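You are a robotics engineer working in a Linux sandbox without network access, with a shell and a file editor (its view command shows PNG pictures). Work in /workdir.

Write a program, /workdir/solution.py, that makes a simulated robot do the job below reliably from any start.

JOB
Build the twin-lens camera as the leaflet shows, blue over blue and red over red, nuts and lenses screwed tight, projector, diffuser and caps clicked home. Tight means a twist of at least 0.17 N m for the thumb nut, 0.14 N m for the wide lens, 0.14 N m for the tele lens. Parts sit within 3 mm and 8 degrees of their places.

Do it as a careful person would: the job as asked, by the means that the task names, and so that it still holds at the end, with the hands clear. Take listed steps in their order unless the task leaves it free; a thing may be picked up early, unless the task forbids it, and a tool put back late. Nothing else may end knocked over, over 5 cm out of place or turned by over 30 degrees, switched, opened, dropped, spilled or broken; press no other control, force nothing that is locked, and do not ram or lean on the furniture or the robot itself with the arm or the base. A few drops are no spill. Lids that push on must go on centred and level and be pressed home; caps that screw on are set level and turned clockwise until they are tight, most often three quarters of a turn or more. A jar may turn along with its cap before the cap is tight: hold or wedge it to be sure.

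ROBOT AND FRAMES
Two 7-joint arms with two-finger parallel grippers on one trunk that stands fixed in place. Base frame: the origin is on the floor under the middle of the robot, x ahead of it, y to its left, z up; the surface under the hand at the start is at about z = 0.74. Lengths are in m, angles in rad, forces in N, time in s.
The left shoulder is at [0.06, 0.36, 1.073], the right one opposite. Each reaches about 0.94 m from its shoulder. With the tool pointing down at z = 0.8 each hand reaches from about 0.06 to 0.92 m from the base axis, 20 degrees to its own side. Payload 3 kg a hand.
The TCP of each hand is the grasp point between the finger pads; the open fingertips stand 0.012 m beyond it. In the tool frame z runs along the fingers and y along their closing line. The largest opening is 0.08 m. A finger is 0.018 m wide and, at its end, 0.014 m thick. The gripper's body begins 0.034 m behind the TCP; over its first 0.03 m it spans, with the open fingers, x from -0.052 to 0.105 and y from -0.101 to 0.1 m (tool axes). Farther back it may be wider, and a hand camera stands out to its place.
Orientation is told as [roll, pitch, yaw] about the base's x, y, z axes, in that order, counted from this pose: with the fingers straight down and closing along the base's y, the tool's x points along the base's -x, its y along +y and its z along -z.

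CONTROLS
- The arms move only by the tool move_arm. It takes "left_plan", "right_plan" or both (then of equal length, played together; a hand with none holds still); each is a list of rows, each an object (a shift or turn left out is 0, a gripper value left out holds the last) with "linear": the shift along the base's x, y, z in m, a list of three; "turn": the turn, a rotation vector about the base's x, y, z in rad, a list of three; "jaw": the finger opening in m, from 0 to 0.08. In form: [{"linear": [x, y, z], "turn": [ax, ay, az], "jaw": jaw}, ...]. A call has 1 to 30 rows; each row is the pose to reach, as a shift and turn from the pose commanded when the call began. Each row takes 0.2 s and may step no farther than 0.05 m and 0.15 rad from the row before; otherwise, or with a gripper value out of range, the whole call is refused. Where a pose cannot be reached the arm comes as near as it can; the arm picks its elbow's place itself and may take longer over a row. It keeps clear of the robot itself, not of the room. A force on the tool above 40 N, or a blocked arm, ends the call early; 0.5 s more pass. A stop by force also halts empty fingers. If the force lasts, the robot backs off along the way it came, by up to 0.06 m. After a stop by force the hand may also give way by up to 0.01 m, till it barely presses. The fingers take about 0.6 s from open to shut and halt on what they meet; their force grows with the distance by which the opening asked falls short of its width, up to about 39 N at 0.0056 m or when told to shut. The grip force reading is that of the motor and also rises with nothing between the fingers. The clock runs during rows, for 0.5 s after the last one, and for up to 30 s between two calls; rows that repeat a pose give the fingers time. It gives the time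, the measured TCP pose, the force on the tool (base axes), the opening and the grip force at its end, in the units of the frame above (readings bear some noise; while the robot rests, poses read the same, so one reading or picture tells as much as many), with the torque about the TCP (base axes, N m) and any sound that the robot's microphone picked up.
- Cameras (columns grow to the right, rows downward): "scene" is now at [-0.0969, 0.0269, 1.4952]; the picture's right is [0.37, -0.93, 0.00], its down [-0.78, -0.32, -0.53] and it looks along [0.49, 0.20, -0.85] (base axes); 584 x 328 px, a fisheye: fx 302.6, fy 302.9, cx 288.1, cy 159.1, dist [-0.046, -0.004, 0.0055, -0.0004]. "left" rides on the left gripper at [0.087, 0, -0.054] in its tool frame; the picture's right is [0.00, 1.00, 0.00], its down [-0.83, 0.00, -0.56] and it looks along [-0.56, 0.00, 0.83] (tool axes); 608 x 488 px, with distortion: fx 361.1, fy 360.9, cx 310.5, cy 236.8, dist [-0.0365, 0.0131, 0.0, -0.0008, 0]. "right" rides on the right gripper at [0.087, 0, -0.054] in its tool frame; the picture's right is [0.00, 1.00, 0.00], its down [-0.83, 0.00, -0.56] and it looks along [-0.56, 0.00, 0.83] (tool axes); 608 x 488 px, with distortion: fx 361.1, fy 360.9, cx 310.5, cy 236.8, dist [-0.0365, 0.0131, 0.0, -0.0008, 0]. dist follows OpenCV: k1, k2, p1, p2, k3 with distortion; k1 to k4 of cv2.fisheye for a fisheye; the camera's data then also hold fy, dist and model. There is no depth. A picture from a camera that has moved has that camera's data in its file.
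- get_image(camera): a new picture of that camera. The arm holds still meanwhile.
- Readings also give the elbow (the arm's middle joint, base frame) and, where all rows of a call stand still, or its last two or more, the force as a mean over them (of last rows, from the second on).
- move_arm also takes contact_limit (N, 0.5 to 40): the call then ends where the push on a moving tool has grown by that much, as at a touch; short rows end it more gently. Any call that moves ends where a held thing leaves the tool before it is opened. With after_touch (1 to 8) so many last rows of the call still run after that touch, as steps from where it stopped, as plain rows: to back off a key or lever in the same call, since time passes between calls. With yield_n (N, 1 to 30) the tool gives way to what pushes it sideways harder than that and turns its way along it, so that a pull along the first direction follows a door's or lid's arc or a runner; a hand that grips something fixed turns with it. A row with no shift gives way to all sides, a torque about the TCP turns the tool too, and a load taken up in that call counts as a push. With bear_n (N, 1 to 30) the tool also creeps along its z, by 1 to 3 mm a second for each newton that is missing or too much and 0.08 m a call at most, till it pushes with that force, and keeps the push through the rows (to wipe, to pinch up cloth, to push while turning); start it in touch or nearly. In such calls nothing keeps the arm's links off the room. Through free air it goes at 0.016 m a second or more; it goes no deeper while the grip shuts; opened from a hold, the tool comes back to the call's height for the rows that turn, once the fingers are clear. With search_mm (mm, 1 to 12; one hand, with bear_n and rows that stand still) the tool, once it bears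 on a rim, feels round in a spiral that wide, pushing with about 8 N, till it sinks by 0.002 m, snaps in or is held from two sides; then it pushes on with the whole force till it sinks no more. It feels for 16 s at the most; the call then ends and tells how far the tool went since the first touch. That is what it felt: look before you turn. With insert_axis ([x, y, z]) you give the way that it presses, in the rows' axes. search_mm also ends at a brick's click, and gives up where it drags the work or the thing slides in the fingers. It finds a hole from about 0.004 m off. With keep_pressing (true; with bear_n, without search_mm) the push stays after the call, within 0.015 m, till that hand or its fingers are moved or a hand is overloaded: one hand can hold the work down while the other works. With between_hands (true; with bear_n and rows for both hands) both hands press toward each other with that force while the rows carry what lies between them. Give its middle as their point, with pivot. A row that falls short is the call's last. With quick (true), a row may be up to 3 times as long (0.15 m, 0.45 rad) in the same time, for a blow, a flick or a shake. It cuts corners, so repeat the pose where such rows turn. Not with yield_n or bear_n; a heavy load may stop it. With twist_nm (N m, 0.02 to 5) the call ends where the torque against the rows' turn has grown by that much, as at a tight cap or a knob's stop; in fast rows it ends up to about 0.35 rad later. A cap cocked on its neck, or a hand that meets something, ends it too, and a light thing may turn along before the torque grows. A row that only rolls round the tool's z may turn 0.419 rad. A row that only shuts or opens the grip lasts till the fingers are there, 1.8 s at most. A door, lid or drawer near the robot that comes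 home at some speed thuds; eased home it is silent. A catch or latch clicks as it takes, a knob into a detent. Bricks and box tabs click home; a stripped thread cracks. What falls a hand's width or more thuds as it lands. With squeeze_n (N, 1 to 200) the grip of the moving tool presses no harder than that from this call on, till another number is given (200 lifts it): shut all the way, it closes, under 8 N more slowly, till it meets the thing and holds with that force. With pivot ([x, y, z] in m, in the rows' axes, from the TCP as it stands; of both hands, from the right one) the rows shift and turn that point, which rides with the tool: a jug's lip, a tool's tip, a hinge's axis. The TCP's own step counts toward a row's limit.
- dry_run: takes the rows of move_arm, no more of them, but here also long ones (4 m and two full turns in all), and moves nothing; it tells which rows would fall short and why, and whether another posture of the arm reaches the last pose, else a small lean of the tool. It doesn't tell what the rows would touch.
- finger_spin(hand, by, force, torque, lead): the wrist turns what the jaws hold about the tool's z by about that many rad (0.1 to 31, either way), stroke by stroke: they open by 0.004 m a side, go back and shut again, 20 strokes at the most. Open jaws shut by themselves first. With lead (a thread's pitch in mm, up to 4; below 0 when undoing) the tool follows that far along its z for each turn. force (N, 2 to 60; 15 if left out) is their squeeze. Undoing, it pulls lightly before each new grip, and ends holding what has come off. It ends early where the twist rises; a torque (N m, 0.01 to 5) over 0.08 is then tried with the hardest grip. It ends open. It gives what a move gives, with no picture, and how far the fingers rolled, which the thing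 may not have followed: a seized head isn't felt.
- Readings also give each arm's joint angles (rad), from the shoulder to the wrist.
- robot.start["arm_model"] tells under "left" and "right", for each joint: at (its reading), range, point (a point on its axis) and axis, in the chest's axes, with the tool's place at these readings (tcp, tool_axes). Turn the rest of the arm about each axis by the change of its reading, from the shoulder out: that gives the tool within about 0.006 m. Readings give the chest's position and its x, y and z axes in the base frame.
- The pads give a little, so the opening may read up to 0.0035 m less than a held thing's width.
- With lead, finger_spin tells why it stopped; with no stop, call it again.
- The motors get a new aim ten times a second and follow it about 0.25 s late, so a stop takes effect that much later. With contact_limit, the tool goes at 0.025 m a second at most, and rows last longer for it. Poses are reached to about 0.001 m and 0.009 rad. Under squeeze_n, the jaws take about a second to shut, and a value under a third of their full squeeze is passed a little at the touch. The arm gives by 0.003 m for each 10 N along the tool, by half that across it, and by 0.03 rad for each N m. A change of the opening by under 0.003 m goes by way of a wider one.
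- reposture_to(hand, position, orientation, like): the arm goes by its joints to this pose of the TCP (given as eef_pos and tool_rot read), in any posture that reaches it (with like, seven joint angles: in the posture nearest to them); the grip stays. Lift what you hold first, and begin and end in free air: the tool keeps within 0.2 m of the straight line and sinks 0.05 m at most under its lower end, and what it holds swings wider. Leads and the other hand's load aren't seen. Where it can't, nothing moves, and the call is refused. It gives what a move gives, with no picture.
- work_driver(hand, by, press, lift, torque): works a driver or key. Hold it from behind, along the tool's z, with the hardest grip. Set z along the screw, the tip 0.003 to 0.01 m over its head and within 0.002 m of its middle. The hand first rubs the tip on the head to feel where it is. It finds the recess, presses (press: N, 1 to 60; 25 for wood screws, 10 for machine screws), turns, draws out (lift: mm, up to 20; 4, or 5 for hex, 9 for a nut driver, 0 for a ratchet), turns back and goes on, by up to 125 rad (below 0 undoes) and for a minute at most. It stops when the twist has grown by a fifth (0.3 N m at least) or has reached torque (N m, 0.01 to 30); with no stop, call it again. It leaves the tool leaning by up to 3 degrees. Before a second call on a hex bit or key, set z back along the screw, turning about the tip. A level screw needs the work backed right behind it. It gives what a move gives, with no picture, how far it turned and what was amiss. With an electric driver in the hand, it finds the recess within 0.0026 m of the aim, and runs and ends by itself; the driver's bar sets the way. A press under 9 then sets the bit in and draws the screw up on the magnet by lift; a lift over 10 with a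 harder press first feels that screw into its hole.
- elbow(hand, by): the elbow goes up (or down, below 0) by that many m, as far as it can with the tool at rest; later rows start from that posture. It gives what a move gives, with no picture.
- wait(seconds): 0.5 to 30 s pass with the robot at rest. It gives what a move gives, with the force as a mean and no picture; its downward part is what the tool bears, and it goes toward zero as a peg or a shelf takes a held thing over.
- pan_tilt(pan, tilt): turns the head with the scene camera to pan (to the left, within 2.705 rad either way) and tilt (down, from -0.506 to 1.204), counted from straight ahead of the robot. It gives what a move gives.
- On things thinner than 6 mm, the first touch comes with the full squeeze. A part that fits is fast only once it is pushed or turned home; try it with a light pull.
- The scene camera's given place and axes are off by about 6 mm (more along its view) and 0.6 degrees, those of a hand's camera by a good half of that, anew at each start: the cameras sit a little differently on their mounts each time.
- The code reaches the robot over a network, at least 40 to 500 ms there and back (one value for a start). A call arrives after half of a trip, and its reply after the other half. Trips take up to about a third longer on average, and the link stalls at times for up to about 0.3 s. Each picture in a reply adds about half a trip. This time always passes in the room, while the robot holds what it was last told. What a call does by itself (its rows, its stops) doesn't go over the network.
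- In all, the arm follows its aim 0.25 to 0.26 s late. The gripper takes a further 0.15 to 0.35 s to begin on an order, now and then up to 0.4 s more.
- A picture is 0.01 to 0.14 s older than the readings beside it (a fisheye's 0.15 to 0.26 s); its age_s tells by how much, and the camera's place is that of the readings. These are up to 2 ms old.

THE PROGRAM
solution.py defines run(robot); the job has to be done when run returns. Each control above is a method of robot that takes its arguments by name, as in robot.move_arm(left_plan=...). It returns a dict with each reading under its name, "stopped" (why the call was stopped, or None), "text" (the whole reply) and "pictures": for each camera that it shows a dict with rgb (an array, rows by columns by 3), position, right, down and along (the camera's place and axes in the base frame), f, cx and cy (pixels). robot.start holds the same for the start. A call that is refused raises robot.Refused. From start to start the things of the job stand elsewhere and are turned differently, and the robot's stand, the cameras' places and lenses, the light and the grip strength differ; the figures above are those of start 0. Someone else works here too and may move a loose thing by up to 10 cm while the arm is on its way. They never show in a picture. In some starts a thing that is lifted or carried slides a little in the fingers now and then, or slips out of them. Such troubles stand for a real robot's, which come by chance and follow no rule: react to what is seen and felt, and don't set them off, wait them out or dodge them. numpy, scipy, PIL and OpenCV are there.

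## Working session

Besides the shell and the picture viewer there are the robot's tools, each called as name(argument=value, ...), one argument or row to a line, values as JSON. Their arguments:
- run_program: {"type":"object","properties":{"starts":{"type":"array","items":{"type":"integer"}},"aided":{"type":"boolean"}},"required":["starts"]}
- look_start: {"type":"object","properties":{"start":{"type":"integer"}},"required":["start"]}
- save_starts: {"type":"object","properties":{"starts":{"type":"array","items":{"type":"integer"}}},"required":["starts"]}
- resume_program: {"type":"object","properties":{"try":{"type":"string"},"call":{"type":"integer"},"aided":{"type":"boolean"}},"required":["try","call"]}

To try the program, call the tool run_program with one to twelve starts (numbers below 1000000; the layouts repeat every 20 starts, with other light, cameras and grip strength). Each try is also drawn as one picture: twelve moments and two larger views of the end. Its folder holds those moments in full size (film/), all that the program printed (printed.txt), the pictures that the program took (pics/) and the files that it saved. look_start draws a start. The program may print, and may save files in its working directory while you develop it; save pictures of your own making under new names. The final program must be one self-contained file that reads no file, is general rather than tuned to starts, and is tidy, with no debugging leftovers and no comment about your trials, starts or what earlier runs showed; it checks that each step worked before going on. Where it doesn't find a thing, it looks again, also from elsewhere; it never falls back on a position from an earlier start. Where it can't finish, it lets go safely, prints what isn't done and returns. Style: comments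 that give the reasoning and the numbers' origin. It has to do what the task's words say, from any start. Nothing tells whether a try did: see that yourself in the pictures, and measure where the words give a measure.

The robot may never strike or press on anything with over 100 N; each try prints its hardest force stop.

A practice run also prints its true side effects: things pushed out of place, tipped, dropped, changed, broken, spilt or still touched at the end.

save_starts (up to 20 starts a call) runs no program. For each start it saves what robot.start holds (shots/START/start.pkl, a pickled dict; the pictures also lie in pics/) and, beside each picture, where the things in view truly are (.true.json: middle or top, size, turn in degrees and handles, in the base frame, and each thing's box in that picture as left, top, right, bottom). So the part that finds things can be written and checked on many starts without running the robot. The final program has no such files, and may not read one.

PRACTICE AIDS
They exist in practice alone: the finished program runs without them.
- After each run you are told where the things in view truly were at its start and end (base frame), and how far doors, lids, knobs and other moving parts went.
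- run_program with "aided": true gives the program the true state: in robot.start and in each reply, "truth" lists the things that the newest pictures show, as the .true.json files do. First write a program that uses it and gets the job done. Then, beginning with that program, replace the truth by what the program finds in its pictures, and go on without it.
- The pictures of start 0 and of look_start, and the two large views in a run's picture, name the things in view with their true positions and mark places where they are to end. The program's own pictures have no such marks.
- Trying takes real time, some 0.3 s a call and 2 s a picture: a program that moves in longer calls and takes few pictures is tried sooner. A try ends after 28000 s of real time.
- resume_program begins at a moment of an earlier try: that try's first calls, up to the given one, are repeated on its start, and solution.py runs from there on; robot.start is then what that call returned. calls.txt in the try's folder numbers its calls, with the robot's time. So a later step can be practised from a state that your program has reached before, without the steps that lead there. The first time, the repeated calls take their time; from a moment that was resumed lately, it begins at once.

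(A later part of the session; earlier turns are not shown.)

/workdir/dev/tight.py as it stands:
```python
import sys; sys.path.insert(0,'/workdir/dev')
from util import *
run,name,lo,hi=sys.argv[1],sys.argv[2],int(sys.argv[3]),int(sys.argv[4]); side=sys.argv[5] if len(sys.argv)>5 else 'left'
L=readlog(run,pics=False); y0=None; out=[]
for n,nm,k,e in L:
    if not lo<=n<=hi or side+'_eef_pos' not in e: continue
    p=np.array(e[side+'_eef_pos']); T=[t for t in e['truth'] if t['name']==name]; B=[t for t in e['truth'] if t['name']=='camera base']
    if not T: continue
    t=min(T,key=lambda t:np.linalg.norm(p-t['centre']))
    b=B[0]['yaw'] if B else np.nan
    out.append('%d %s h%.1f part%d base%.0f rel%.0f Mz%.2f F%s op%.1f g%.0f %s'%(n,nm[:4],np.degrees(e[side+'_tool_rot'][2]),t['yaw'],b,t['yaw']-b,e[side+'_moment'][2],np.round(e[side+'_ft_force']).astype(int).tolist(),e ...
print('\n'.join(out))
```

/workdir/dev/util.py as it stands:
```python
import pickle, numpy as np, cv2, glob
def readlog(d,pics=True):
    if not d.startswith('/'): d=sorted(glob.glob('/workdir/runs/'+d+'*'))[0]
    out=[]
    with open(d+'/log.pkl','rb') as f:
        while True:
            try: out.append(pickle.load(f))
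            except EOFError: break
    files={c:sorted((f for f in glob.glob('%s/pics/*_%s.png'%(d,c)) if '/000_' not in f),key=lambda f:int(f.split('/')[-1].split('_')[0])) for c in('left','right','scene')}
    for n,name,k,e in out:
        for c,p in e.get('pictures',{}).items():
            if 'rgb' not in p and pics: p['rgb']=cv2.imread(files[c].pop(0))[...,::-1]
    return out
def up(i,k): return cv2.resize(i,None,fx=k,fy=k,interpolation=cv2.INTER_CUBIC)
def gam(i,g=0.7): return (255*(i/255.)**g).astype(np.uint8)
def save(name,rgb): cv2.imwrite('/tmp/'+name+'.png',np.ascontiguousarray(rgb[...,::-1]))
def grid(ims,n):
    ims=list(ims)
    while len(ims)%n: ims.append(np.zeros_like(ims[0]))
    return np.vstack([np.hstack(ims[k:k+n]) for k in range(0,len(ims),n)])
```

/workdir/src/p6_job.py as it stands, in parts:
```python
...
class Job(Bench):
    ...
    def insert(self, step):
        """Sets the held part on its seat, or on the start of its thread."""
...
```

```bash
cd /workdir/dev && python - <<'EOF'
import sys; sys.path.insert(0,'/workdir/dev')
from util import *
L=readlog('019_start101',pics=False)
prev=None
for n,nm,k,e in L:
    if 513<=n<=1006 and 'left_eef_pos' in e:
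        p=np.array(e['left_eef_pos']); T=[t for t in e['truth'] if t['name']=='thumb nut']; B=[t for t in e['truth'] if t['name']=='camera base'][0]
        t=min(T,key=lambda t:np.linalg.norm(p-t['centre']))
        r=t['yaw']-B['yaw']
        if prev is None or r<prev: print(n,r,e['left_moment'][2],end=' | '); prev=r
print()
for n in (513,530,553,469): print(L[n-1][2], L[n-1][3]['text'][:1500],'\n')
EOF
python tight.py 019_start118 'wide lens' 798 818;python tight.py 019_start118 'tele lens' 879 902; python tight.py 019_start103 'tele lens' 882 899
```

```text
513 216.0 0.05 | 523 215.0 0.11 | 524 213.0 0.1 | 525 211.0 0.14 | 526 209.0 0.13 | 527 207.0 0.15 | 528 204.0 0.21 | 529 202.0 0.16 | 539 201.0 0.18 | 549 200.0 0.0 | 573 199.0 0.19 | 582 198.0 0.19 | 614 197.0 0.2 | 626 196.0 0.24 | 656 195.0 0.21 | 667 194.0 0.22 | 699 193.0 0.16 | 719 192.0 0.13 | 744 191.0 0.09 | 755 190.0 0.09 | 801 189.0 0.17 | 825 188.0 0.19 | 867 187.0 0.12 | 905 186.0 0.28 | 937 185.0 0.21 | 977 184.0 0.2 | 
{'left_plan': [{'turn': [0, 0, np.float64(-0.37829152455699916)]}, {'turn': [0, 0, np.float64(-0.7565830491139983)]}, {'turn': [0, 0, np.float64(-1.1348745736709975)]}, {'turn': [0, 0, np.float64(-1.5131660982279966)]}, {'turn': [0, 0, np.float64(-1.8914576227849957)]}, {'turn': [0, 0, np.float64(-2.269749147341995)]}, {'turn': [0, 0, np.float64(-2.648040671898994)]}, {'turn': [0, 0, np.float64(-3.0263321964559933)]}, {'turn': [0, 0, np.float64(-3.4046237210129924)]}, {'turn': [0, 0, np.float64(-3.7829152455699915)]}, {'turn': [0, 0, np.float64(-4.161206770126991)]}, {'turn': [0, 0, np.float64(-4.53949829468399)]}, {'turn': [0, 0, np.float64(-4.917789819240989)]}, {'turn': [0, 0, np.float64(-5.296081343797988)]}], 'twist_nm': 0.12} time_s: 696.7
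left_eef_pos: [0.5696, 0.1462, 0.8118]
left_tool_rot: [0.003, 0.004, 0.332]
left_ft_force: [-1.0, 2.0, 0.9]
left_moment: [0.01, 0.02, 0.05]
left_opening: 0.0228
left_grasp_force: 13.6
left_joint angles: [0.38, 0.457, 0.016, 2.199, -0.016, 0.492, 0.74]
left_elbow: [0.2577, 0.2823, 1.3195]
right_eef_pos: [0.5985, -0.3779, 1.0798]
right_tool_rot: [0.005, -0.002, 1.571]
right_ft_force: [0.4, 0.2, -0.1]
right_moment: [-0.02, 0.04, 0.01]
right_opening: 0.0236
right_grasp_force: 0.1
right_joint angles: [0.171, -0.031, -0.204, 2.08, -0.005, 1.096, -1.6]
right_elbow: [0.135, -0.3651, 1.3882]
left joints allow a turn about the tool's z of: [5.061, -2.094]
chest position: [0.0, 0.0001, 1.0732]
chest axes: [[1.0, 0.0, 0.0], [0.0, 1.0, 0.0], [0.0, 0.0, 1.0]]
head pan, tilt: [0.058, 0.876]
stopped in row 5 (left hand): the torque grew by the amount asked; the commanded pose is now the measured one 

{'left_plan': [{'turn': [0, 0, -0.05]}]} time_s: 712.0
left_eef_pos: [0.5702, 0.1465, 0.8117]
left_tool_rot: [0.002, -0.007, 1.023]
left_ft_force: [-0.6, -0.5, -0.1]
left_moment: [-0.07, -0.03, 0.26]
left_opening: 0.0229
left_grasp_force: 19.7
left_joint angles: [0.529, 0.461, -0.122, 2.201, 0.101, 0.487, 1.351]
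left_elbow: [0.2509, 0.2646, 1.3228]
right_eef_pos: [0.5985, -0.3782, 1.0797]
right_tool_rot: [0.005, -0.002, 1.569]
right_ft_force: [0.7, -0.5, 0.7]
right_moment: [-0.01, 0.01, 0.01]
right_opening: 0.0236
right_grasp_force: 0.1
right_joint angles: [0.171, -0.031, -0.204, 2.08, -0.005, 1.096, -1.6]
right_elbow: [0.135, -0.3651, 1.3882]
left joints allow a turn about the tool's z of: [5.76, -1.396]
chest position: [0.0, 0.0001, 1.0732]
chest axes: [[1.0, 0.0, 0.0], [0.0, 1.0, 0.0], [0.0, 0.0, 1.0]]
head pan, tilt: [0.058, 0.876] 

{'left_plan': [{'jaw': 0}], 'squeeze_n': 16} time_s: 731.4
left_eef_pos: [0.5708, 0.1465, 0.8123]
left_tool_rot: [0.0, -0.009, -0.075]
left_ft_force: [3.0, -0.1, -0.5]
left_mean force: [2.67, -0.14, -0.03]
left_moment: [0.01, 0.0, 0.15]
left_opening: 0.0229
left_grasp_force: 20.4
left_joint angles: [0.3, 0.456, 0.089, 2.206, -0.091, 0.475, 0.386]
left_elbow: [0.2609, 0.2922, 1.3207]
right_eef_pos: [0.5985, -0.3782, 1.0797]
right_tool_rot: [0.005, -0.002, 1.569]
right_ft_force: [-0.6, -0.9, -0.2]
right_mean force: [-0.04, -0.01, 0.32]
right_moment: [0.01, -0.03, 0.03]
right_opening: 0.0236
right_grasp_force: 0.1
right_joint angles: [0.171, -0.031, -0.204, 2.08, -0.005, 1.096, -1.6]
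right_elbow: [0.135, -0.3651, 1.3882]
left joints allow a turn about the tool's z of: [4.712, -2.443]
chest position: [0.0001, 0.0001, 1.0732]
chest axes: [[1.0, 0.0, -0.0001], [0.0, 1.0, 0.0], [0.0001, 0.0, 1.0]]
head pan, tilt: [0.058, 0.876] 

{'left_plan': [{'linear': [-0.00010361489389931755, 3.199559374514327e-05, -0.001925074479333655], 'turn': [-0.000626000685611958, -0.00032881966384568236, 0.00011494020733347429]}, {'linear': [-0.0002072297877986351, 6.399118749025878e-05, -0.003850148958667421], 'turn': [-0.0012519633591940307, -0.0006577122643918766, 0.0002301303853381544]}, {'linear': [-0.0003108446816980637, 9.598678123540205e-05, -0.005775223438001076], 'turn': [-0.0018778879382175637, -0.000986677758329515, 0.00034557050518516054]}, {'linear': [-0.0004144595755973812, 0.00012798237498054532, -0.007700297917334731], 'turn': [-0.0025037743401815082, -0.0013157161023409, 0.00046126053804605786]}], 'contact_limit': 3} time_s: 614.2
left_eef_pos: [0.5698, 0.1463, 0.8176]
left_tool_rot: [-0.003, 0.005, 1.269]
left_ft_force: [0.6, 0.2, -0.7]
left_moment: [0.03, 0.0, 0.01]
left_opening: 0.0233
left_grasp_force: 20.3
left_joint angles: [0.55, 0.445, -0.143, 2.206, 0.141, 0.494, 1.564]
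left_elbow: [0.243, 0.261, 1.3224]
right_eef_pos: [0.5985, -0.3781, 1.0797]
right_tool_rot: [0.005, -0.002, 1.569]
right_ft_force: [-0.3, 0.0, 0.3]
right_moment: [0.0, -0.01, 0.02]
right_opening: 0.0236
right_grasp_force: 0.0
right_joint angles: [0.173, -0.031, -0.206, 2.08, -0.005, 1.096, -1.6]
right_elbow: [0.135, -0.3651, 1.3882]
left joints allow a turn about the tool's z of: [5.934, -1.047]
chest position: [0.0, 0.0001, 1.0732]
chest axes: [[1.0, 0.0, 0.0], [0.0, 1.0, 0.0], [0.0, 0.0, 1.0]]
head pan, tilt: [0.058, 0.876]
stopped in row 4 (left hand): the force on the tool changed by as much as was asked; the commanded pose now lies on the row's line, as far along as the tool got 

798 move h92.5 part174 base-96 rel270 Mz-0.01 F[0, 1, 0] op47.6 g0 
799 move h91.0 part174 base-96 rel270 Mz0.02 F[0, 0, 0] op47.6 g0 
800 move h91.1 part174 base-96 rel270 Mz-0.01 F[3, 2, -1] op39.2 g15 
801 move h-132.3 part-45 base-96 rel51 Mz-0.03 F[2, 2, 0] op39.2 g16 STOP
802 move h-132.3 part-45 base-96 rel51 Mz-0.01 F[0, 0, 0] op47.3 g0 
803 move h91.9 part-45 base-96 rel51 Mz0.03 F[0, 0, 1] op47.3 g0 
804 move h91.1 part-45 base-96 rel51 Mz-0.03 F[0, 0, 1] op47.3 g0 
805 wait h91.1 part-45 base-96 rel51 Mz0.02 F[0, 0, -1] op47.3 g0 
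806 wait h91.1 part-45 base-96 rel51 Mz0.00 F[0, 0, 0] op47.3 g0 
807 wait h91.1 part-45 base-96 rel51 Mz0.01 F[0, 0, 0] op47.3 g0 
808 move h90.8 part-45 base-96 rel51 Mz0.04 F[0, 0, 0] op39.1 g42 
809 move h88.4 part-48 base-96 rel48 Mz0.18 F[0, 0, 0] op39.1 g42 
810 move h85.4 part-51 base-96 rel45 Mz0.16 F[0, 0, -1] op39.1 g42 
811 move h82.8 part-53 base-96 rel43 Mz0.17 F[1, -2, -3] op39.1 g42 
812 move h79.9 part-56 base-96 rel40 Mz0.27 F[0, -1, -1] op39.1 g42 
813 move h76.9 part-59 base-96 rel37 Mz0.22 F[0, 0, -3] op39.1 g42 
814 move h74.4 part-62 base-97 rel35 Mz0.39 F[2, -2, -2] op39.1 g42 
815 move h71.4 part-64 base-100 rel36 Mz0.42 F[2, -1, -1] op39.1 g42 
816 move h68.6 part-67 base-103 rel36 Mz0.29 F[1, 0, -4] op39.1 g42 
817 move h68.1 part-67 base-103 rel36 Mz0.01 F[0, 0, 0] op48.4 g0 
818 move h68.1 part-67 base-103 rel36 Mz0.02 F[-1, 0, -1] op48.4 g0 
879 move h79.9 part34 base-104 rel138 Mz-0.03 F[0, 0, 0] op39.8 g0 
880 move h79.9 part34 base-104 rel138 Mz0.02 F[-5, 1, 0] op30.8 g17 
881 move h-148.0 part177 base-104 rel281 Mz0.06 F[2, 0, 0] op30.1 g15 STOP
882 move h-148.0 part178 base-104 rel282 Mz0.02 F[0, -1, 0] op39.4 g0 
883 move h80.1 part178 base-104 rel282 Mz-0.04 F[0, 1, -1] op39.4 g0 
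884 move h79.6 part178 base-104 rel282 Mz0.00 F[-1, -1, -1] op39.4 g0 
885 move h79.6 part178 base-104 rel282 Mz-0.02 F[1, 0, 0] op39.4 g0 
886 move h79.6 part178 base-104 rel282 Mz0.02 F[0, 0, 0] op39.4 g0 
887 move h79.6 part178 base-104 rel282 Mz-0.01 F[0, 0, 0] op39.4 g0 
888 wait h79.6 part178 base-104 rel282 Mz0.01 F[-1, -1, 0] op39.4 g0 
889 wait h79.6 part178 base-104 rel282 Mz0.01 F[0, 0, 0] op39.4 g0 
890 wait h79.6 part178 base-104 rel282 Mz0.01 F[0, 0, 0] op39.4 g0 
891 move h79.5 part177 base-104 rel281 Mz0.01 F[-2, 1, 0] op29.6 g42 
892 move h77.3 part175 base-104 rel279 Mz0.17 F[-2, 3, 0] op29.6 g42 
893 move h74.2 part172 base-104 rel276 Mz0.19 F[-4, 1, 4] op29.6 g42 
894 move h71.6 part169 base-104 rel273 Mz0.14 F[-2, 1, 1] op29.6 g42 
895 move h68.5 part166 base-104 rel270 Mz0.18 F[-2, 1, 0] op29.6 g42 
896 move h65.7 part164 base-104 rel268 Mz0.25 F[-3, 2, 2] op29.6 g42 
897 move h63.1 part161 base-104 rel265 Mz0.21 F[-2, 3, 1] op29.6 g42 
898 move h60.5 part159 base-104 rel263 Mz0.36 F[-3, 0, 1] op29.6 g42 
899 move h57.7 part159 base-104 rel263 Mz0.56 F[-4, 0, 2] op29.6 g42 
900 move h55.3 part159 base-104 rel263 Mz0.66 F[-5, 1, 2] op29.6 g42 
901 move h55.4 part159 base-104 rel263 Mz0.01 F[0, 0, 0] op39.0 g0 
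902 move h53.9 part159 base-104 rel263 Mz0.02 F[0, -1, 0] op39.0 g0 
882 move h72.0 part-153 base-89 rel-64 Mz0.01 F[0, 0, -1] op39.5 g0 
883 move h72.0 part-153 base-89 rel-64 Mz-0.01 F[0, 0, 1] op30.5 g14 
884 move h-167.7 part-23 base-90 rel67 Mz-0.02 F[1, 0, 0] op30.3 g16 STOP
885 move h-167.6 part-23 base-90 rel67 Mz0.02 F[0, 0, 0] op38.8 g0 
886 move h72.4 part-23 base-90 rel67 Mz0.02 F[0, 1, 0] op38.8 g0 
887 move h72.2 part-23 base-90 rel67 Mz0.02 F[1, 0, 0] op38.8 g0 
888 move h72.2 part-23 base-90 rel67 Mz0.01 F[0, 0, 0] op38.8 g0 
889 move h72.2 part-23 base-90 rel67 Mz0.02 F[0, 0, 0] op38.8 g0 
890 move h72.7 part-23 base-90 rel67 Mz0.02 F[0, 0, 0] op38.8 g0 
891 wait h72.7 part-23 base-90 rel67 Mz-0.02 F[1, 1, 0] op38.8 g0 
892 wait h72.7 part-23 base-90 rel67 Mz0.01 F[0, 0, 0] op38.8 g0 
893 wait h72.7 part-23 base-90 rel67 Mz-0.02 F[0, 1, 0] op38.8 g0 
894 move h72.7 part-23 base-90 rel67 Mz-0.01 F[-2, 0, 1] op29.9 g34 
895 move h70.2 part-25 base-90 rel65 Mz0.22 F[-2, 0, 0] op29.9 g34 
896 move h67.3 part-28 base-90 rel62 Mz0.24 F[-2, 0, 0] op29.9 g34 
897 move h64.9 part-31 base-91 rel60 Mz0.37 F[-2, 2, 1] op29.9 g34 
898 move h63.9 part-31 base-91 rel60 Mz0.02 F[0, 0, 0] op38.9 g0 
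899 move h63.9 part-31 base-91 rel60 Mz0.01 F[1, 0, 0] op38.9 g0 
```

```bash
cd /workdir && cat > solution.py <<'EOF'
import numpy as np
def run(robot):
    S={'r':robot.start}
    def rep(tag,r):
        S['r']=r
        p=np.array(r['left_eef_pos']); T=[t for t in r['truth'] if t['name']=='thumb nut']; B=[t for t in r['truth'] if t['name']=='camera base'][0]
        t=min(T,key=lambda t:np.linalg.norm(p-t['centre']))
        print(tag,'hand',round(np.degrees(r['left_tool_rot'][2]),1),'rel',t['yaw']-B['yaw'],'base',B['yaw'],'Mz',r['left_moment'][2],'op',r['left_opening'],'g',r['left_grasp_force'],(r['stopped'] or '')[:70],[l for l in r['text'].splitlines() if 'heard' in l])
    def roll(by,step,**o):
        n=int(np.ceil(abs(by)/step-1e-6)); return robot.move_arm(left_plan=[{'turn':[0,0,by*(k+1)/n]} for k in range(n)],**o)
    def regrip(yaw=1.4):
        S['r']=robot.move_arm(left_plan=[{'jaw':0.032}])
        roll(yaw-S['r']['left_tool_rot'][2],0.4)
        rep('grip',robot.move_arm(left_plan=[{'jaw':0}],squeeze_n=200))
    for k in range(2):
        regrip(); rep('medium 0.1/row tw.3',roll(-1.1,0.1,twist_nm=0.3))
    for k in range(2):
        regrip(); rep('fast 0.4/row',roll(-1.2,0.4))
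    for tw in (0.2,0.25,0.3,0.35,0.4):
        regrip(); rep('0.05/row tw %.2f'%tw,roll(-1.1,0.05,twist_nm=tw))
    for k in range(2):
        regrip(); rep('0.02/row',roll(-0.6,0.02))
    for k in range(2):
        S['r']=robot.move_arm(left_plan=[{'jaw':0.032}])
        r=robot.finger_spin(hand='left',by=3,force=20,torque=0.3,lead=1); rep('spin',r); print(r['text'].splitlines()[-2:])
EOF
```

```text
(no output)
```

resume_program(
  try="019_start101",
  call=513,
  aided=true,
)

```text
start 101: the program ran to its end; ended at 819 s after 48 calls; force stops 0; side effects: none; picture: runs/020_start101/film.png
truly, at the start (base frame, m): camera base middle [0.57, 0.047, 0.771], turned -92.0 degrees; sensor board middle [0.484, 0.361, 0.747], turned 110.0 degrees; filter cell middle [0.541, 0.241, 0.747], turned 115.0 degrees; light baffle middle [0.406, 0.118, 0.751], turned -29.0 degrees; spacer middle [0.701, 0.043, 0.755], turned -13.0 degrees; sensor board middle [0.443, 0.44, 0.747], turned -153.0 degrees; filter cell middle [0.651, 0.083, 0.747], turned -154.0 degrees; light baffle middle [0.487, 0.108, 0.751], turned -102.0 degrees; spacer middle [0.692, -0.133, 0.755], turned -95.0 degrees; front plate middle [0.696, 0.358, 0.759], turned -77.0 degrees; thumb nut middle [0.374, -0.148, 0.747], turned -164.0 degrees; thumb nut middle [0.627, -0.103, 0.747], turned -30.0 degrees; dot projector middle [0.445, 0.049, 0.753], turned 57.0 degrees; diffuser middle [0.464, -0.101, 0.749], turned -105.0 degrees; wide lens middle [0.601, -0.18, 0.76], turned 128.0 degrees; lens cap middle [0.685, -0.283, 0.746], turned -79.0 degrees
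truly, at the end (base frame, m): camera base middle [0.564, 0.05, 0.771], turned -94.0 degrees; filter cell middle [0.561, 0.001, 0.778], turned 88.0 degrees; spacer middle [0.57, 0.148, 0.773], turned -55.0 degrees; filter cell middle [0.567, 0.099, 0.778], turned 146.0 degrees; light baffle middle [0.567, 0.099, 0.775], turned -176.0 degrees; spacer middle [0.558, -0.047, 0.773], turned -59.0 degrees; front plate middle [0.563, 0.05, 0.793], turned -94.0 degrees; thumb nut middle [0.374, -0.148, 0.747], turned -164.0 degrees; dot projector middle [0.564, 0.05, 0.773], turned 17.0 degrees; diffuser middle [0.464, -0.101, 0.749], turned -105.0 degrees; wide lens middle [0.601, -0.18, 0.76], turned 128.0 degrees; lens cap middle [0.685, -0.283, 0.746], turned -79.0 degrees; tele lens middle [0.804, -0.207, 0.77], turned -106.0 degrees; lens cap middle [0.425, -0.023, 0.746], turned -69.0 degrees; plate rest middle [0.696, 0.358, 0.747], turned -77.0 degrees; leaflet middle [0.88, 0.071, 0.873], turned -92.0 degrees
grip hand 80.6 rel 216.0 base -93.0 Mz 0.01 op 0.023 g 19.6  []
medium 0.1/row tw.3 hand 17.3 rel 202.0 base -93.0 Mz 0.04 op 0.0236 g 20.1  []
grip hand 80.5 rel 202.0 base -93.0 Mz 0.03 op 0.0232 g 19.5  []
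medium 0.1/row tw.3 hand 17.6 rel 201.0 base -93.0 Mz 0.06 op 0.0232 g 20.0  []
grip hand 80.3 rel 201.0 base -93.0 Mz 0.03 op 0.0234 g 20.1  []
fast 0.4/row hand 11.7 rel 201.0 base -93.0 Mz -0.05 op 0.0234 g 19.3  []
grip hand 80.1 rel 201.0 base -93.0 Mz -0.01 op 0.0232 g 20.0  []
fast 0.4/row hand 11.2 rel 200.0 base -93.0 Mz 0.07 op 0.0232 g 20.3  []
grip hand 80.3 rel 201.0 base -93.0 Mz 0.01 op 0.0231 g 20.3  []
0.05/row tw 0.20 hand 61.1 rel 200.0 base -93.0 Mz -0.08 op 0.0229 g 19.8 stopped in row 8 (left hand): the torque grew by the amount asked; the []
grip hand 80.1 rel 200.0 base -93.0 Mz -0.01 op 0.0234 g 20.3  []
0.05/row tw 0.25 hand 17.0 rel 199.0 base -93.0 Mz 0.07 op 0.0234 g 20.1  []
grip hand 80.4 rel 199.0 base -93.0 Mz 0.05 op 0.023 g 20.7  []
0.05/row tw 0.30 hand 17.4 rel 199.0 base -94.0 Mz 0.14 op 0.0233 g 20.4  []
grip hand 80.1 rel 198.0 base -93.0 Mz 0.03 op 0.0232 g 20.3  []
0.05/row tw 0.35 hand 17.3 rel 198.0 base -94.0 Mz 0.17 op 0.0235 g 20.1  []
grip hand 80.1 rel 197.0 base -93.0 Mz 0.03 op 0.0234 g 20.1  []
0.05/row tw 0.40 hand 17.5 rel 196.0 base -94.0 Mz 0.17 op 0.0234 g 20.1  []
grip hand 80.3 rel 196.0 base -93.0 Mz 0.03 op 0.023 g 20.5  []
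0.02/row hand 46.1 rel 195.0 base -93.0 Mz 0.15 op 0.0233 g 20.1  []
grip hand 80.4 rel 195.0 base -93.0 Mz 0.03 op 0.0229 g 19.6  []
0.02/row hand 46.3 rel 194.0 base -93.0 Mz 0.12 op 0.0233 g 19.8  []
spin hand -125.8 rel 194.0 base -94.0 Mz 0.0 op 0.0367 g 0.1  []
['fingers rolled: 3.002', 'strokes: 2']
spin hand -177.8 rel 194.0 base -94.0 Mz -0.01 op 0.036 g 0.0  []
['fingers rolled: 3.002', 'strokes: 3']
```

```bash
cd /workdir && ls && cat build.sh && wc -l src/* && cat src/p0_head.py src/p1_models.py
```

```text
build.sh
dev
pics
runs
shots
solution.py
src
start0
#!/bin/bash
# ./build.sh [final]
cd /workdir
if [ "$1" = final ]; then cat src/p*.py | grep -v '#DBG$' > solution.py; else cat src/p*.py dev/debug.py $1 > solution.py; fi
python -m py_compile solution.py && wc -l solution.py; rm -rf __pycache__
   36 src/p0_head.py
  190 src/p1_models.py
  302 src/p2_vision.py
  158 src/p3_find.py
  159 src/p4_arm.py
  255 src/p5_bench.py
  374 src/p6_job.py
 1474 total
"""Builds the twin-lens camera of the leaflet."""
from collections import namedtuple
from itertools import chain, islice

import cv2
import numpy as np
from scipy.spatial import cKDTree
from scipy.spatial.transform import Rotation

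MM = 0.001
UP = np.array([0.0, 0.0, 1.0])


def spin(vector):
    return Rotation.from_rotvec(vector).as_matrix()


def rz(angle):
    return spin(UP * angle)


def turn_between(start, end):
    return Rotation.from_matrix(end @ start.T).as_rotvec()


def wrap(angle, period=2 * np.pi):
    return (angle + period / 2) % period - period / 2


def flat(vector):
    return float(np.hypot(vector[0], vector[1]))


def grid(*axes):
    return np.stack(np.meshgrid(*axes, indexing="ij"), -1).reshape(-1, len(axes))


# ---------------------------------------------------------------- the parts

# Colours that a pixel can be tested for. HOLE is a spot darker than all around it, PLAIN is
# light without such a spot. Polished walls mirror the table, so they may have ANY colour.
TABLE, DARK, LIGHT, GOLD, PURPLE, BLUE, RED, GREEN, HOLE, PLAIN, ANY = range(11)

Solid = namedtuple("Solid", "centre low high radius bore half top wall")


def tube(radius, low, high, top, wall=None, bore=0, at=(0, 0)):
    return Solid(np.array(at) * MM, low * MM, high * MM, radius * MM, bore * MM, None,
                 top, top if wall is None else wall)


def box(half, low, high, top, wall=None, at=(0, 0)):
    return Solid(np.array(at) * MM, low * MM, high * MM, None, None, np.array(half) * MM,
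                 top, top if wall is None else wall)


def spot(radius, level, colour, bore=0, at=(0, 0)):
    """A flat mark: a tube just high enough to be seen on the face that bears it."""
    return tube(radius, level, level + 0.02, colour, bore=bore, at=at)


# Sizes in mm, measured in close-up pictures, from the middle of each part's foot. On the base
# and the plate x runs from blue to red.
EYE_X, STUD_X, PIN_XY = 50, 98, 15
MODELS = {
    "base": [box((112.3, 35.5), 0, 18, LIGHT, ANY), tube(12.8, 18, 26, DARK, bore=8.8),
             box((22, 4.5), 18, 18.02, BLUE, at=(-EYE_X, -29.5)),
             box((22, 4.5), 18, 18.02, RED, at=(EYE_X, -29.5))]
    + [tube(2.9, 18, 62.3, ANY, at=(side * STUD_X, 0)) for side in (-1, 1)]
    + [tube(2.9, 18, 21.7, GOLD, at=at + (side * EYE_X, 0))
       for side in (-1, 1) for at in grid((-PIN_XY, PIN_XY), (-PIN_XY, PIN_XY))]
    + [tube(1.5, 21.7, 29, ANY, at=(side * EYE_X + pin, pin))
       for side in (-1, 1) for pin in (-PIN_XY, PIN_XY)],
    "board": [box((18.8, 18.8), 0, 2.2, GREEN), tube(13.3, 2.2, 14, DARK)]
    + [spot(3.4, 2.2, GOLD, 2.1, (side * PIN_XY, side * PIN_XY)) for side in (-1, 1)],
    "filter": [tube(9.7, 0.5, 14, GOLD, bore=8), tube(8, 0, 8.4, ANY)],
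    "baffle": [tube(16.6, 0.5, 23, DARK, bore=14.5)],
    "projector": [tube(7.3, 0, 7.5, ANY), tube(10.7, 7.5, 27, PURPLE), spot(4, 27, ANY)],
    "spacer": [tube(7.7, 0, 30, LIGHT, ANY), spot(4.5, 30, HOLE)],
    "plate": [box((110.8, 23.7), 0, 6.2, DARK), spot(8.8, 6.2, ANY)]
    + [spot(3.9, 6.2, ANY, at=(side * STUD_X, 0)) for side in (-1, 1)]
    + [tube(18.2, 6.2, 10, BLUE, bore=13.6, at=(-EYE_X, 0)), spot(13.6, 6.2, ANY, at=(-EYE_X, 0)),
       tube(14.3, 6.2, 10, RED, bore=9.7, at=(EYE_X, 0)), spot(9.7, 6.2, ANY, at=(EYE_X, 0))],
    "nut": [tube(6, 0, 4.2, ANY), tube(11.8, 4.2, 14, LIGHT, ANY), spot(3.4, 14, HOLE)],
    "diffuser": [tube(5, 0, 6.4, ANY), tube(11.8, 6.4, 16.2, LIGHT), spot(4, 16.2, PLAIN)],
    "wide": [tube(12, 0, 6.8, ANY), tube(19.9, 6.8, 13, BLUE), tube(19.9, 13, 39.3, DARK),
             tube(18.2, 39.3, 40.3, BLUE, DARK), spot(16, 40.3, ANY)],
    "tele": [tube(8, 0, 6.8, ANY), tube(15.8, 6.8, 13.3, RED), tube(15.8, 13.3, 58.4, DARK),
             tube(13.9, 58.4, 60.2, RED, DARK), spot(11.6, 60.2, ANY)],
    "blue cap": [tube(23, 0, 11.7, BLUE)],
    "red cap": [tube(18.4, 0, 11.7, RED)],
}
# The plate waits on two rails.
PLATE_REST = 14
RAILS = [box((6, 35), 0, PLATE_REST, ANY, at=(side * 75, 0)) for side in (-1, 1)]


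class Thing:
    """A model with its place: the middle of its foot and its axes."""

    def __init__(self, kind, position, axes=np.eye(3), solids=None):
        self.kind, self.position, self.axes = kind, np.array(position, float), axes
        self.solids = solids or MODELS[kind]
        self.height = max(solid.high for solid in self.solids)
        self.radius = max(solid.radius or flat(solid.half) for solid in self.solids)

    @property
    def yaw(self):
        return np.arctan2(self.axes[1, 0], self.axes[0, 0])

    @property
    def tilt(self):
        return np.arccos(np.clip(self.axes[2, 2], -1, 1))

    def point(self, local):
        return self.position + np.asarray(local) @ self.axes.T

    def local(self, point):
        return (point - self.position) @ self.axes

    def moved(self, shift, turn=(0, 0, 0)):
        return Thing(self.kind, self.position + shift, spin(turn) @ self.axes, self.solids)

    def within(self, frame):
        """The thing as seen from another thing's place and axes."""
        return Thing(self.kind, frame.local(self.position), frame.axes.T @ self.axes, self.solids)

    def on(self, frame):
        """The reverse of within."""
        return Thing(self.kind, frame.point(self.position), frame.axes @ self.axes, self.solids)

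    def gaps(self, points):
        """For each solid, how far the nearest of the points is from it; negative inside."""
        local, gaps = self.local(points), []
        for solid in self.solids:
            aside = local[:, :2] - solid.centre
            aside = (np.hypot(*aside.T) - solid.radius if solid.radius
                     else (abs(aside) - solid.half).max(1))
            beyond = np.maximum(solid.low - local[:, 2], local[:, 2] - solid.high)
            gaps.append(np.maximum(aside, beyond).min(initial=1))
        return np.array(gaps)

    def corners(self):
        """The corners of a box round the thing."""
        half = np.max([abs(s.centre) + (s.radius or s.half) for s in self.solids], 0)
        low = min(solid.low for solid in self.solids)
        return self.point(grid((-half[0], half[0]), (-half[1], half[1]), (low, self.height)))

    def cast(self, origin, rays):
        """Where each ray first meets the thing (in ray lengths), and the colour there."""
        origin, rays = self.local(origin), rays @ self.axes + 1e-12
        depth, colour = np.full(len(rays), np.inf), np.full(len(rays), TABLE)
        for solid in self.solids:
            start = origin[:2] - solid.centre
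            faces = np.sort((np.array([solid.low, solid.high]) - origin[2]) / rays[:, 2:], 1)
            if solid.radius:
                enter, leave = through_circle(start, rays[:, :2], solid.radius)
            else:
                near, far = (-solid.half - start) / rays[:, :2], (solid.half - start) / rays[:, :2]
                enter, leave = np.minimum(near, far).max(1), np.maximum(near, far).min(1)
            hit = np.maximum(enter, faces[:, 0])
            if solid.bore:
                enter, inner_wall = through_circle(start, rays[:, :2], solid.bore)
                hit = np.where((enter < hit) & (hit < inner_wall), inner_wall, hit)
            first = (hit > 0) & (hit < np.minimum(leave, faces[:, 1])) & (hit < depth)
            depth[first] = hit[first]
            colour[first] = np.where(hit == faces[:, 0], solid.top, solid.wall)[first]
        return depth, colour

    def edges(self, eye):
        """Points 2 mm apart on all rims and outlines as seen from eye, with their tangents."""
        eye, lines = self.local(eye), []

        def line(start, end):
            count = int(np.linalg.norm(end - start) / (2 * MM))
            if count:
                along = (np.arange(count)[:, None] + 0.5) / count
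                lines.append(np.c_[start + along * (end - start), np.tile(end - start, (count, 1))])

        for solid in self.solids:
            foot, head = (np.r_[solid.centre, level] for level in (solid.low, solid.high))
            ends = (head, foot) if solid.high - solid.low > 0.1 * MM else (head,)
            if solid.radius:
                for end, radius in [(e, solid.radius) for e in ends] + [(head, solid.bore)]:
                    angle = np.linspace(0, 2 * np.pi, int(np.pi * radius / MM), endpoint=False)
                    out = np.c_[np.cos(angle), np.sin(angle), 0 * angle]
                    lines.append(np.c_[end + radius * out, np.cross(UP, out)])
                to_eye = eye - foot
                graze = np.arccos(min(1, solid.radius / max(flat(to_eye), MM)))
                for angle in np.arctan2(to_eye[1], to_eye[0]) + np.array([-graze, graze]):
                    out = solid.radius * rz(angle)[:, 0]
                    line(foot + out, head + out)
            else:
                ring = np.c_[solid.half * [[-1, -1], [1, -1], [1, 1], [-1, 1]], np.zeros(4)]
                for k in range(4):
                    for end in ends:
                        line(end + ring[k - 1], end + ring[k])
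        lines = np.vstack(lines)
        tangents = lines[:, 3:] / np.linalg.norm(lines[:, 3:], axis=1, keepdims=True)
        return self.point(lines[:, :3]), tangents @ self.axes.T


def through_circle(start, steps, radius):
    """Where flat rays enter and leave a circle round the origin; a miss gives an empty span."""
    a, b = (steps ** 2).sum(1), steps @ start
    root = np.sqrt(np.maximum(b * b - a * (start @ start - radius ** 2), 0))
    return (-b - root) / a, (-b + root) / a


def merged(things):
    """One thing made of several that stand square on the first."""
    solids = []
    for thing in things:
        x, y, z = things[0].local(thing.position)
        solids += [s._replace(centre=s.centre + (x, y), low=s.low + z, high=s.high + z)
                   for s in thing.solids]
    return Thing(things[0].kind, things[0].position, things[0].axes, solids)


def fingers(position, axes, opening):
    """The two fingers, a little oversize, as a thing in the tool's axes."""
    inner = opening / 2 / MM
    solids = [box((10, 8), -9, 13, ANY, at=(0, side * (inner + 7.5))) for side in (-1, 1)]
    solids += [box((13, 13), -60, -5, ANY, at=(0, side * (inner + 16))) for side in (-1, 1)]
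    return Thing("fingers", position, axes, solids)
```

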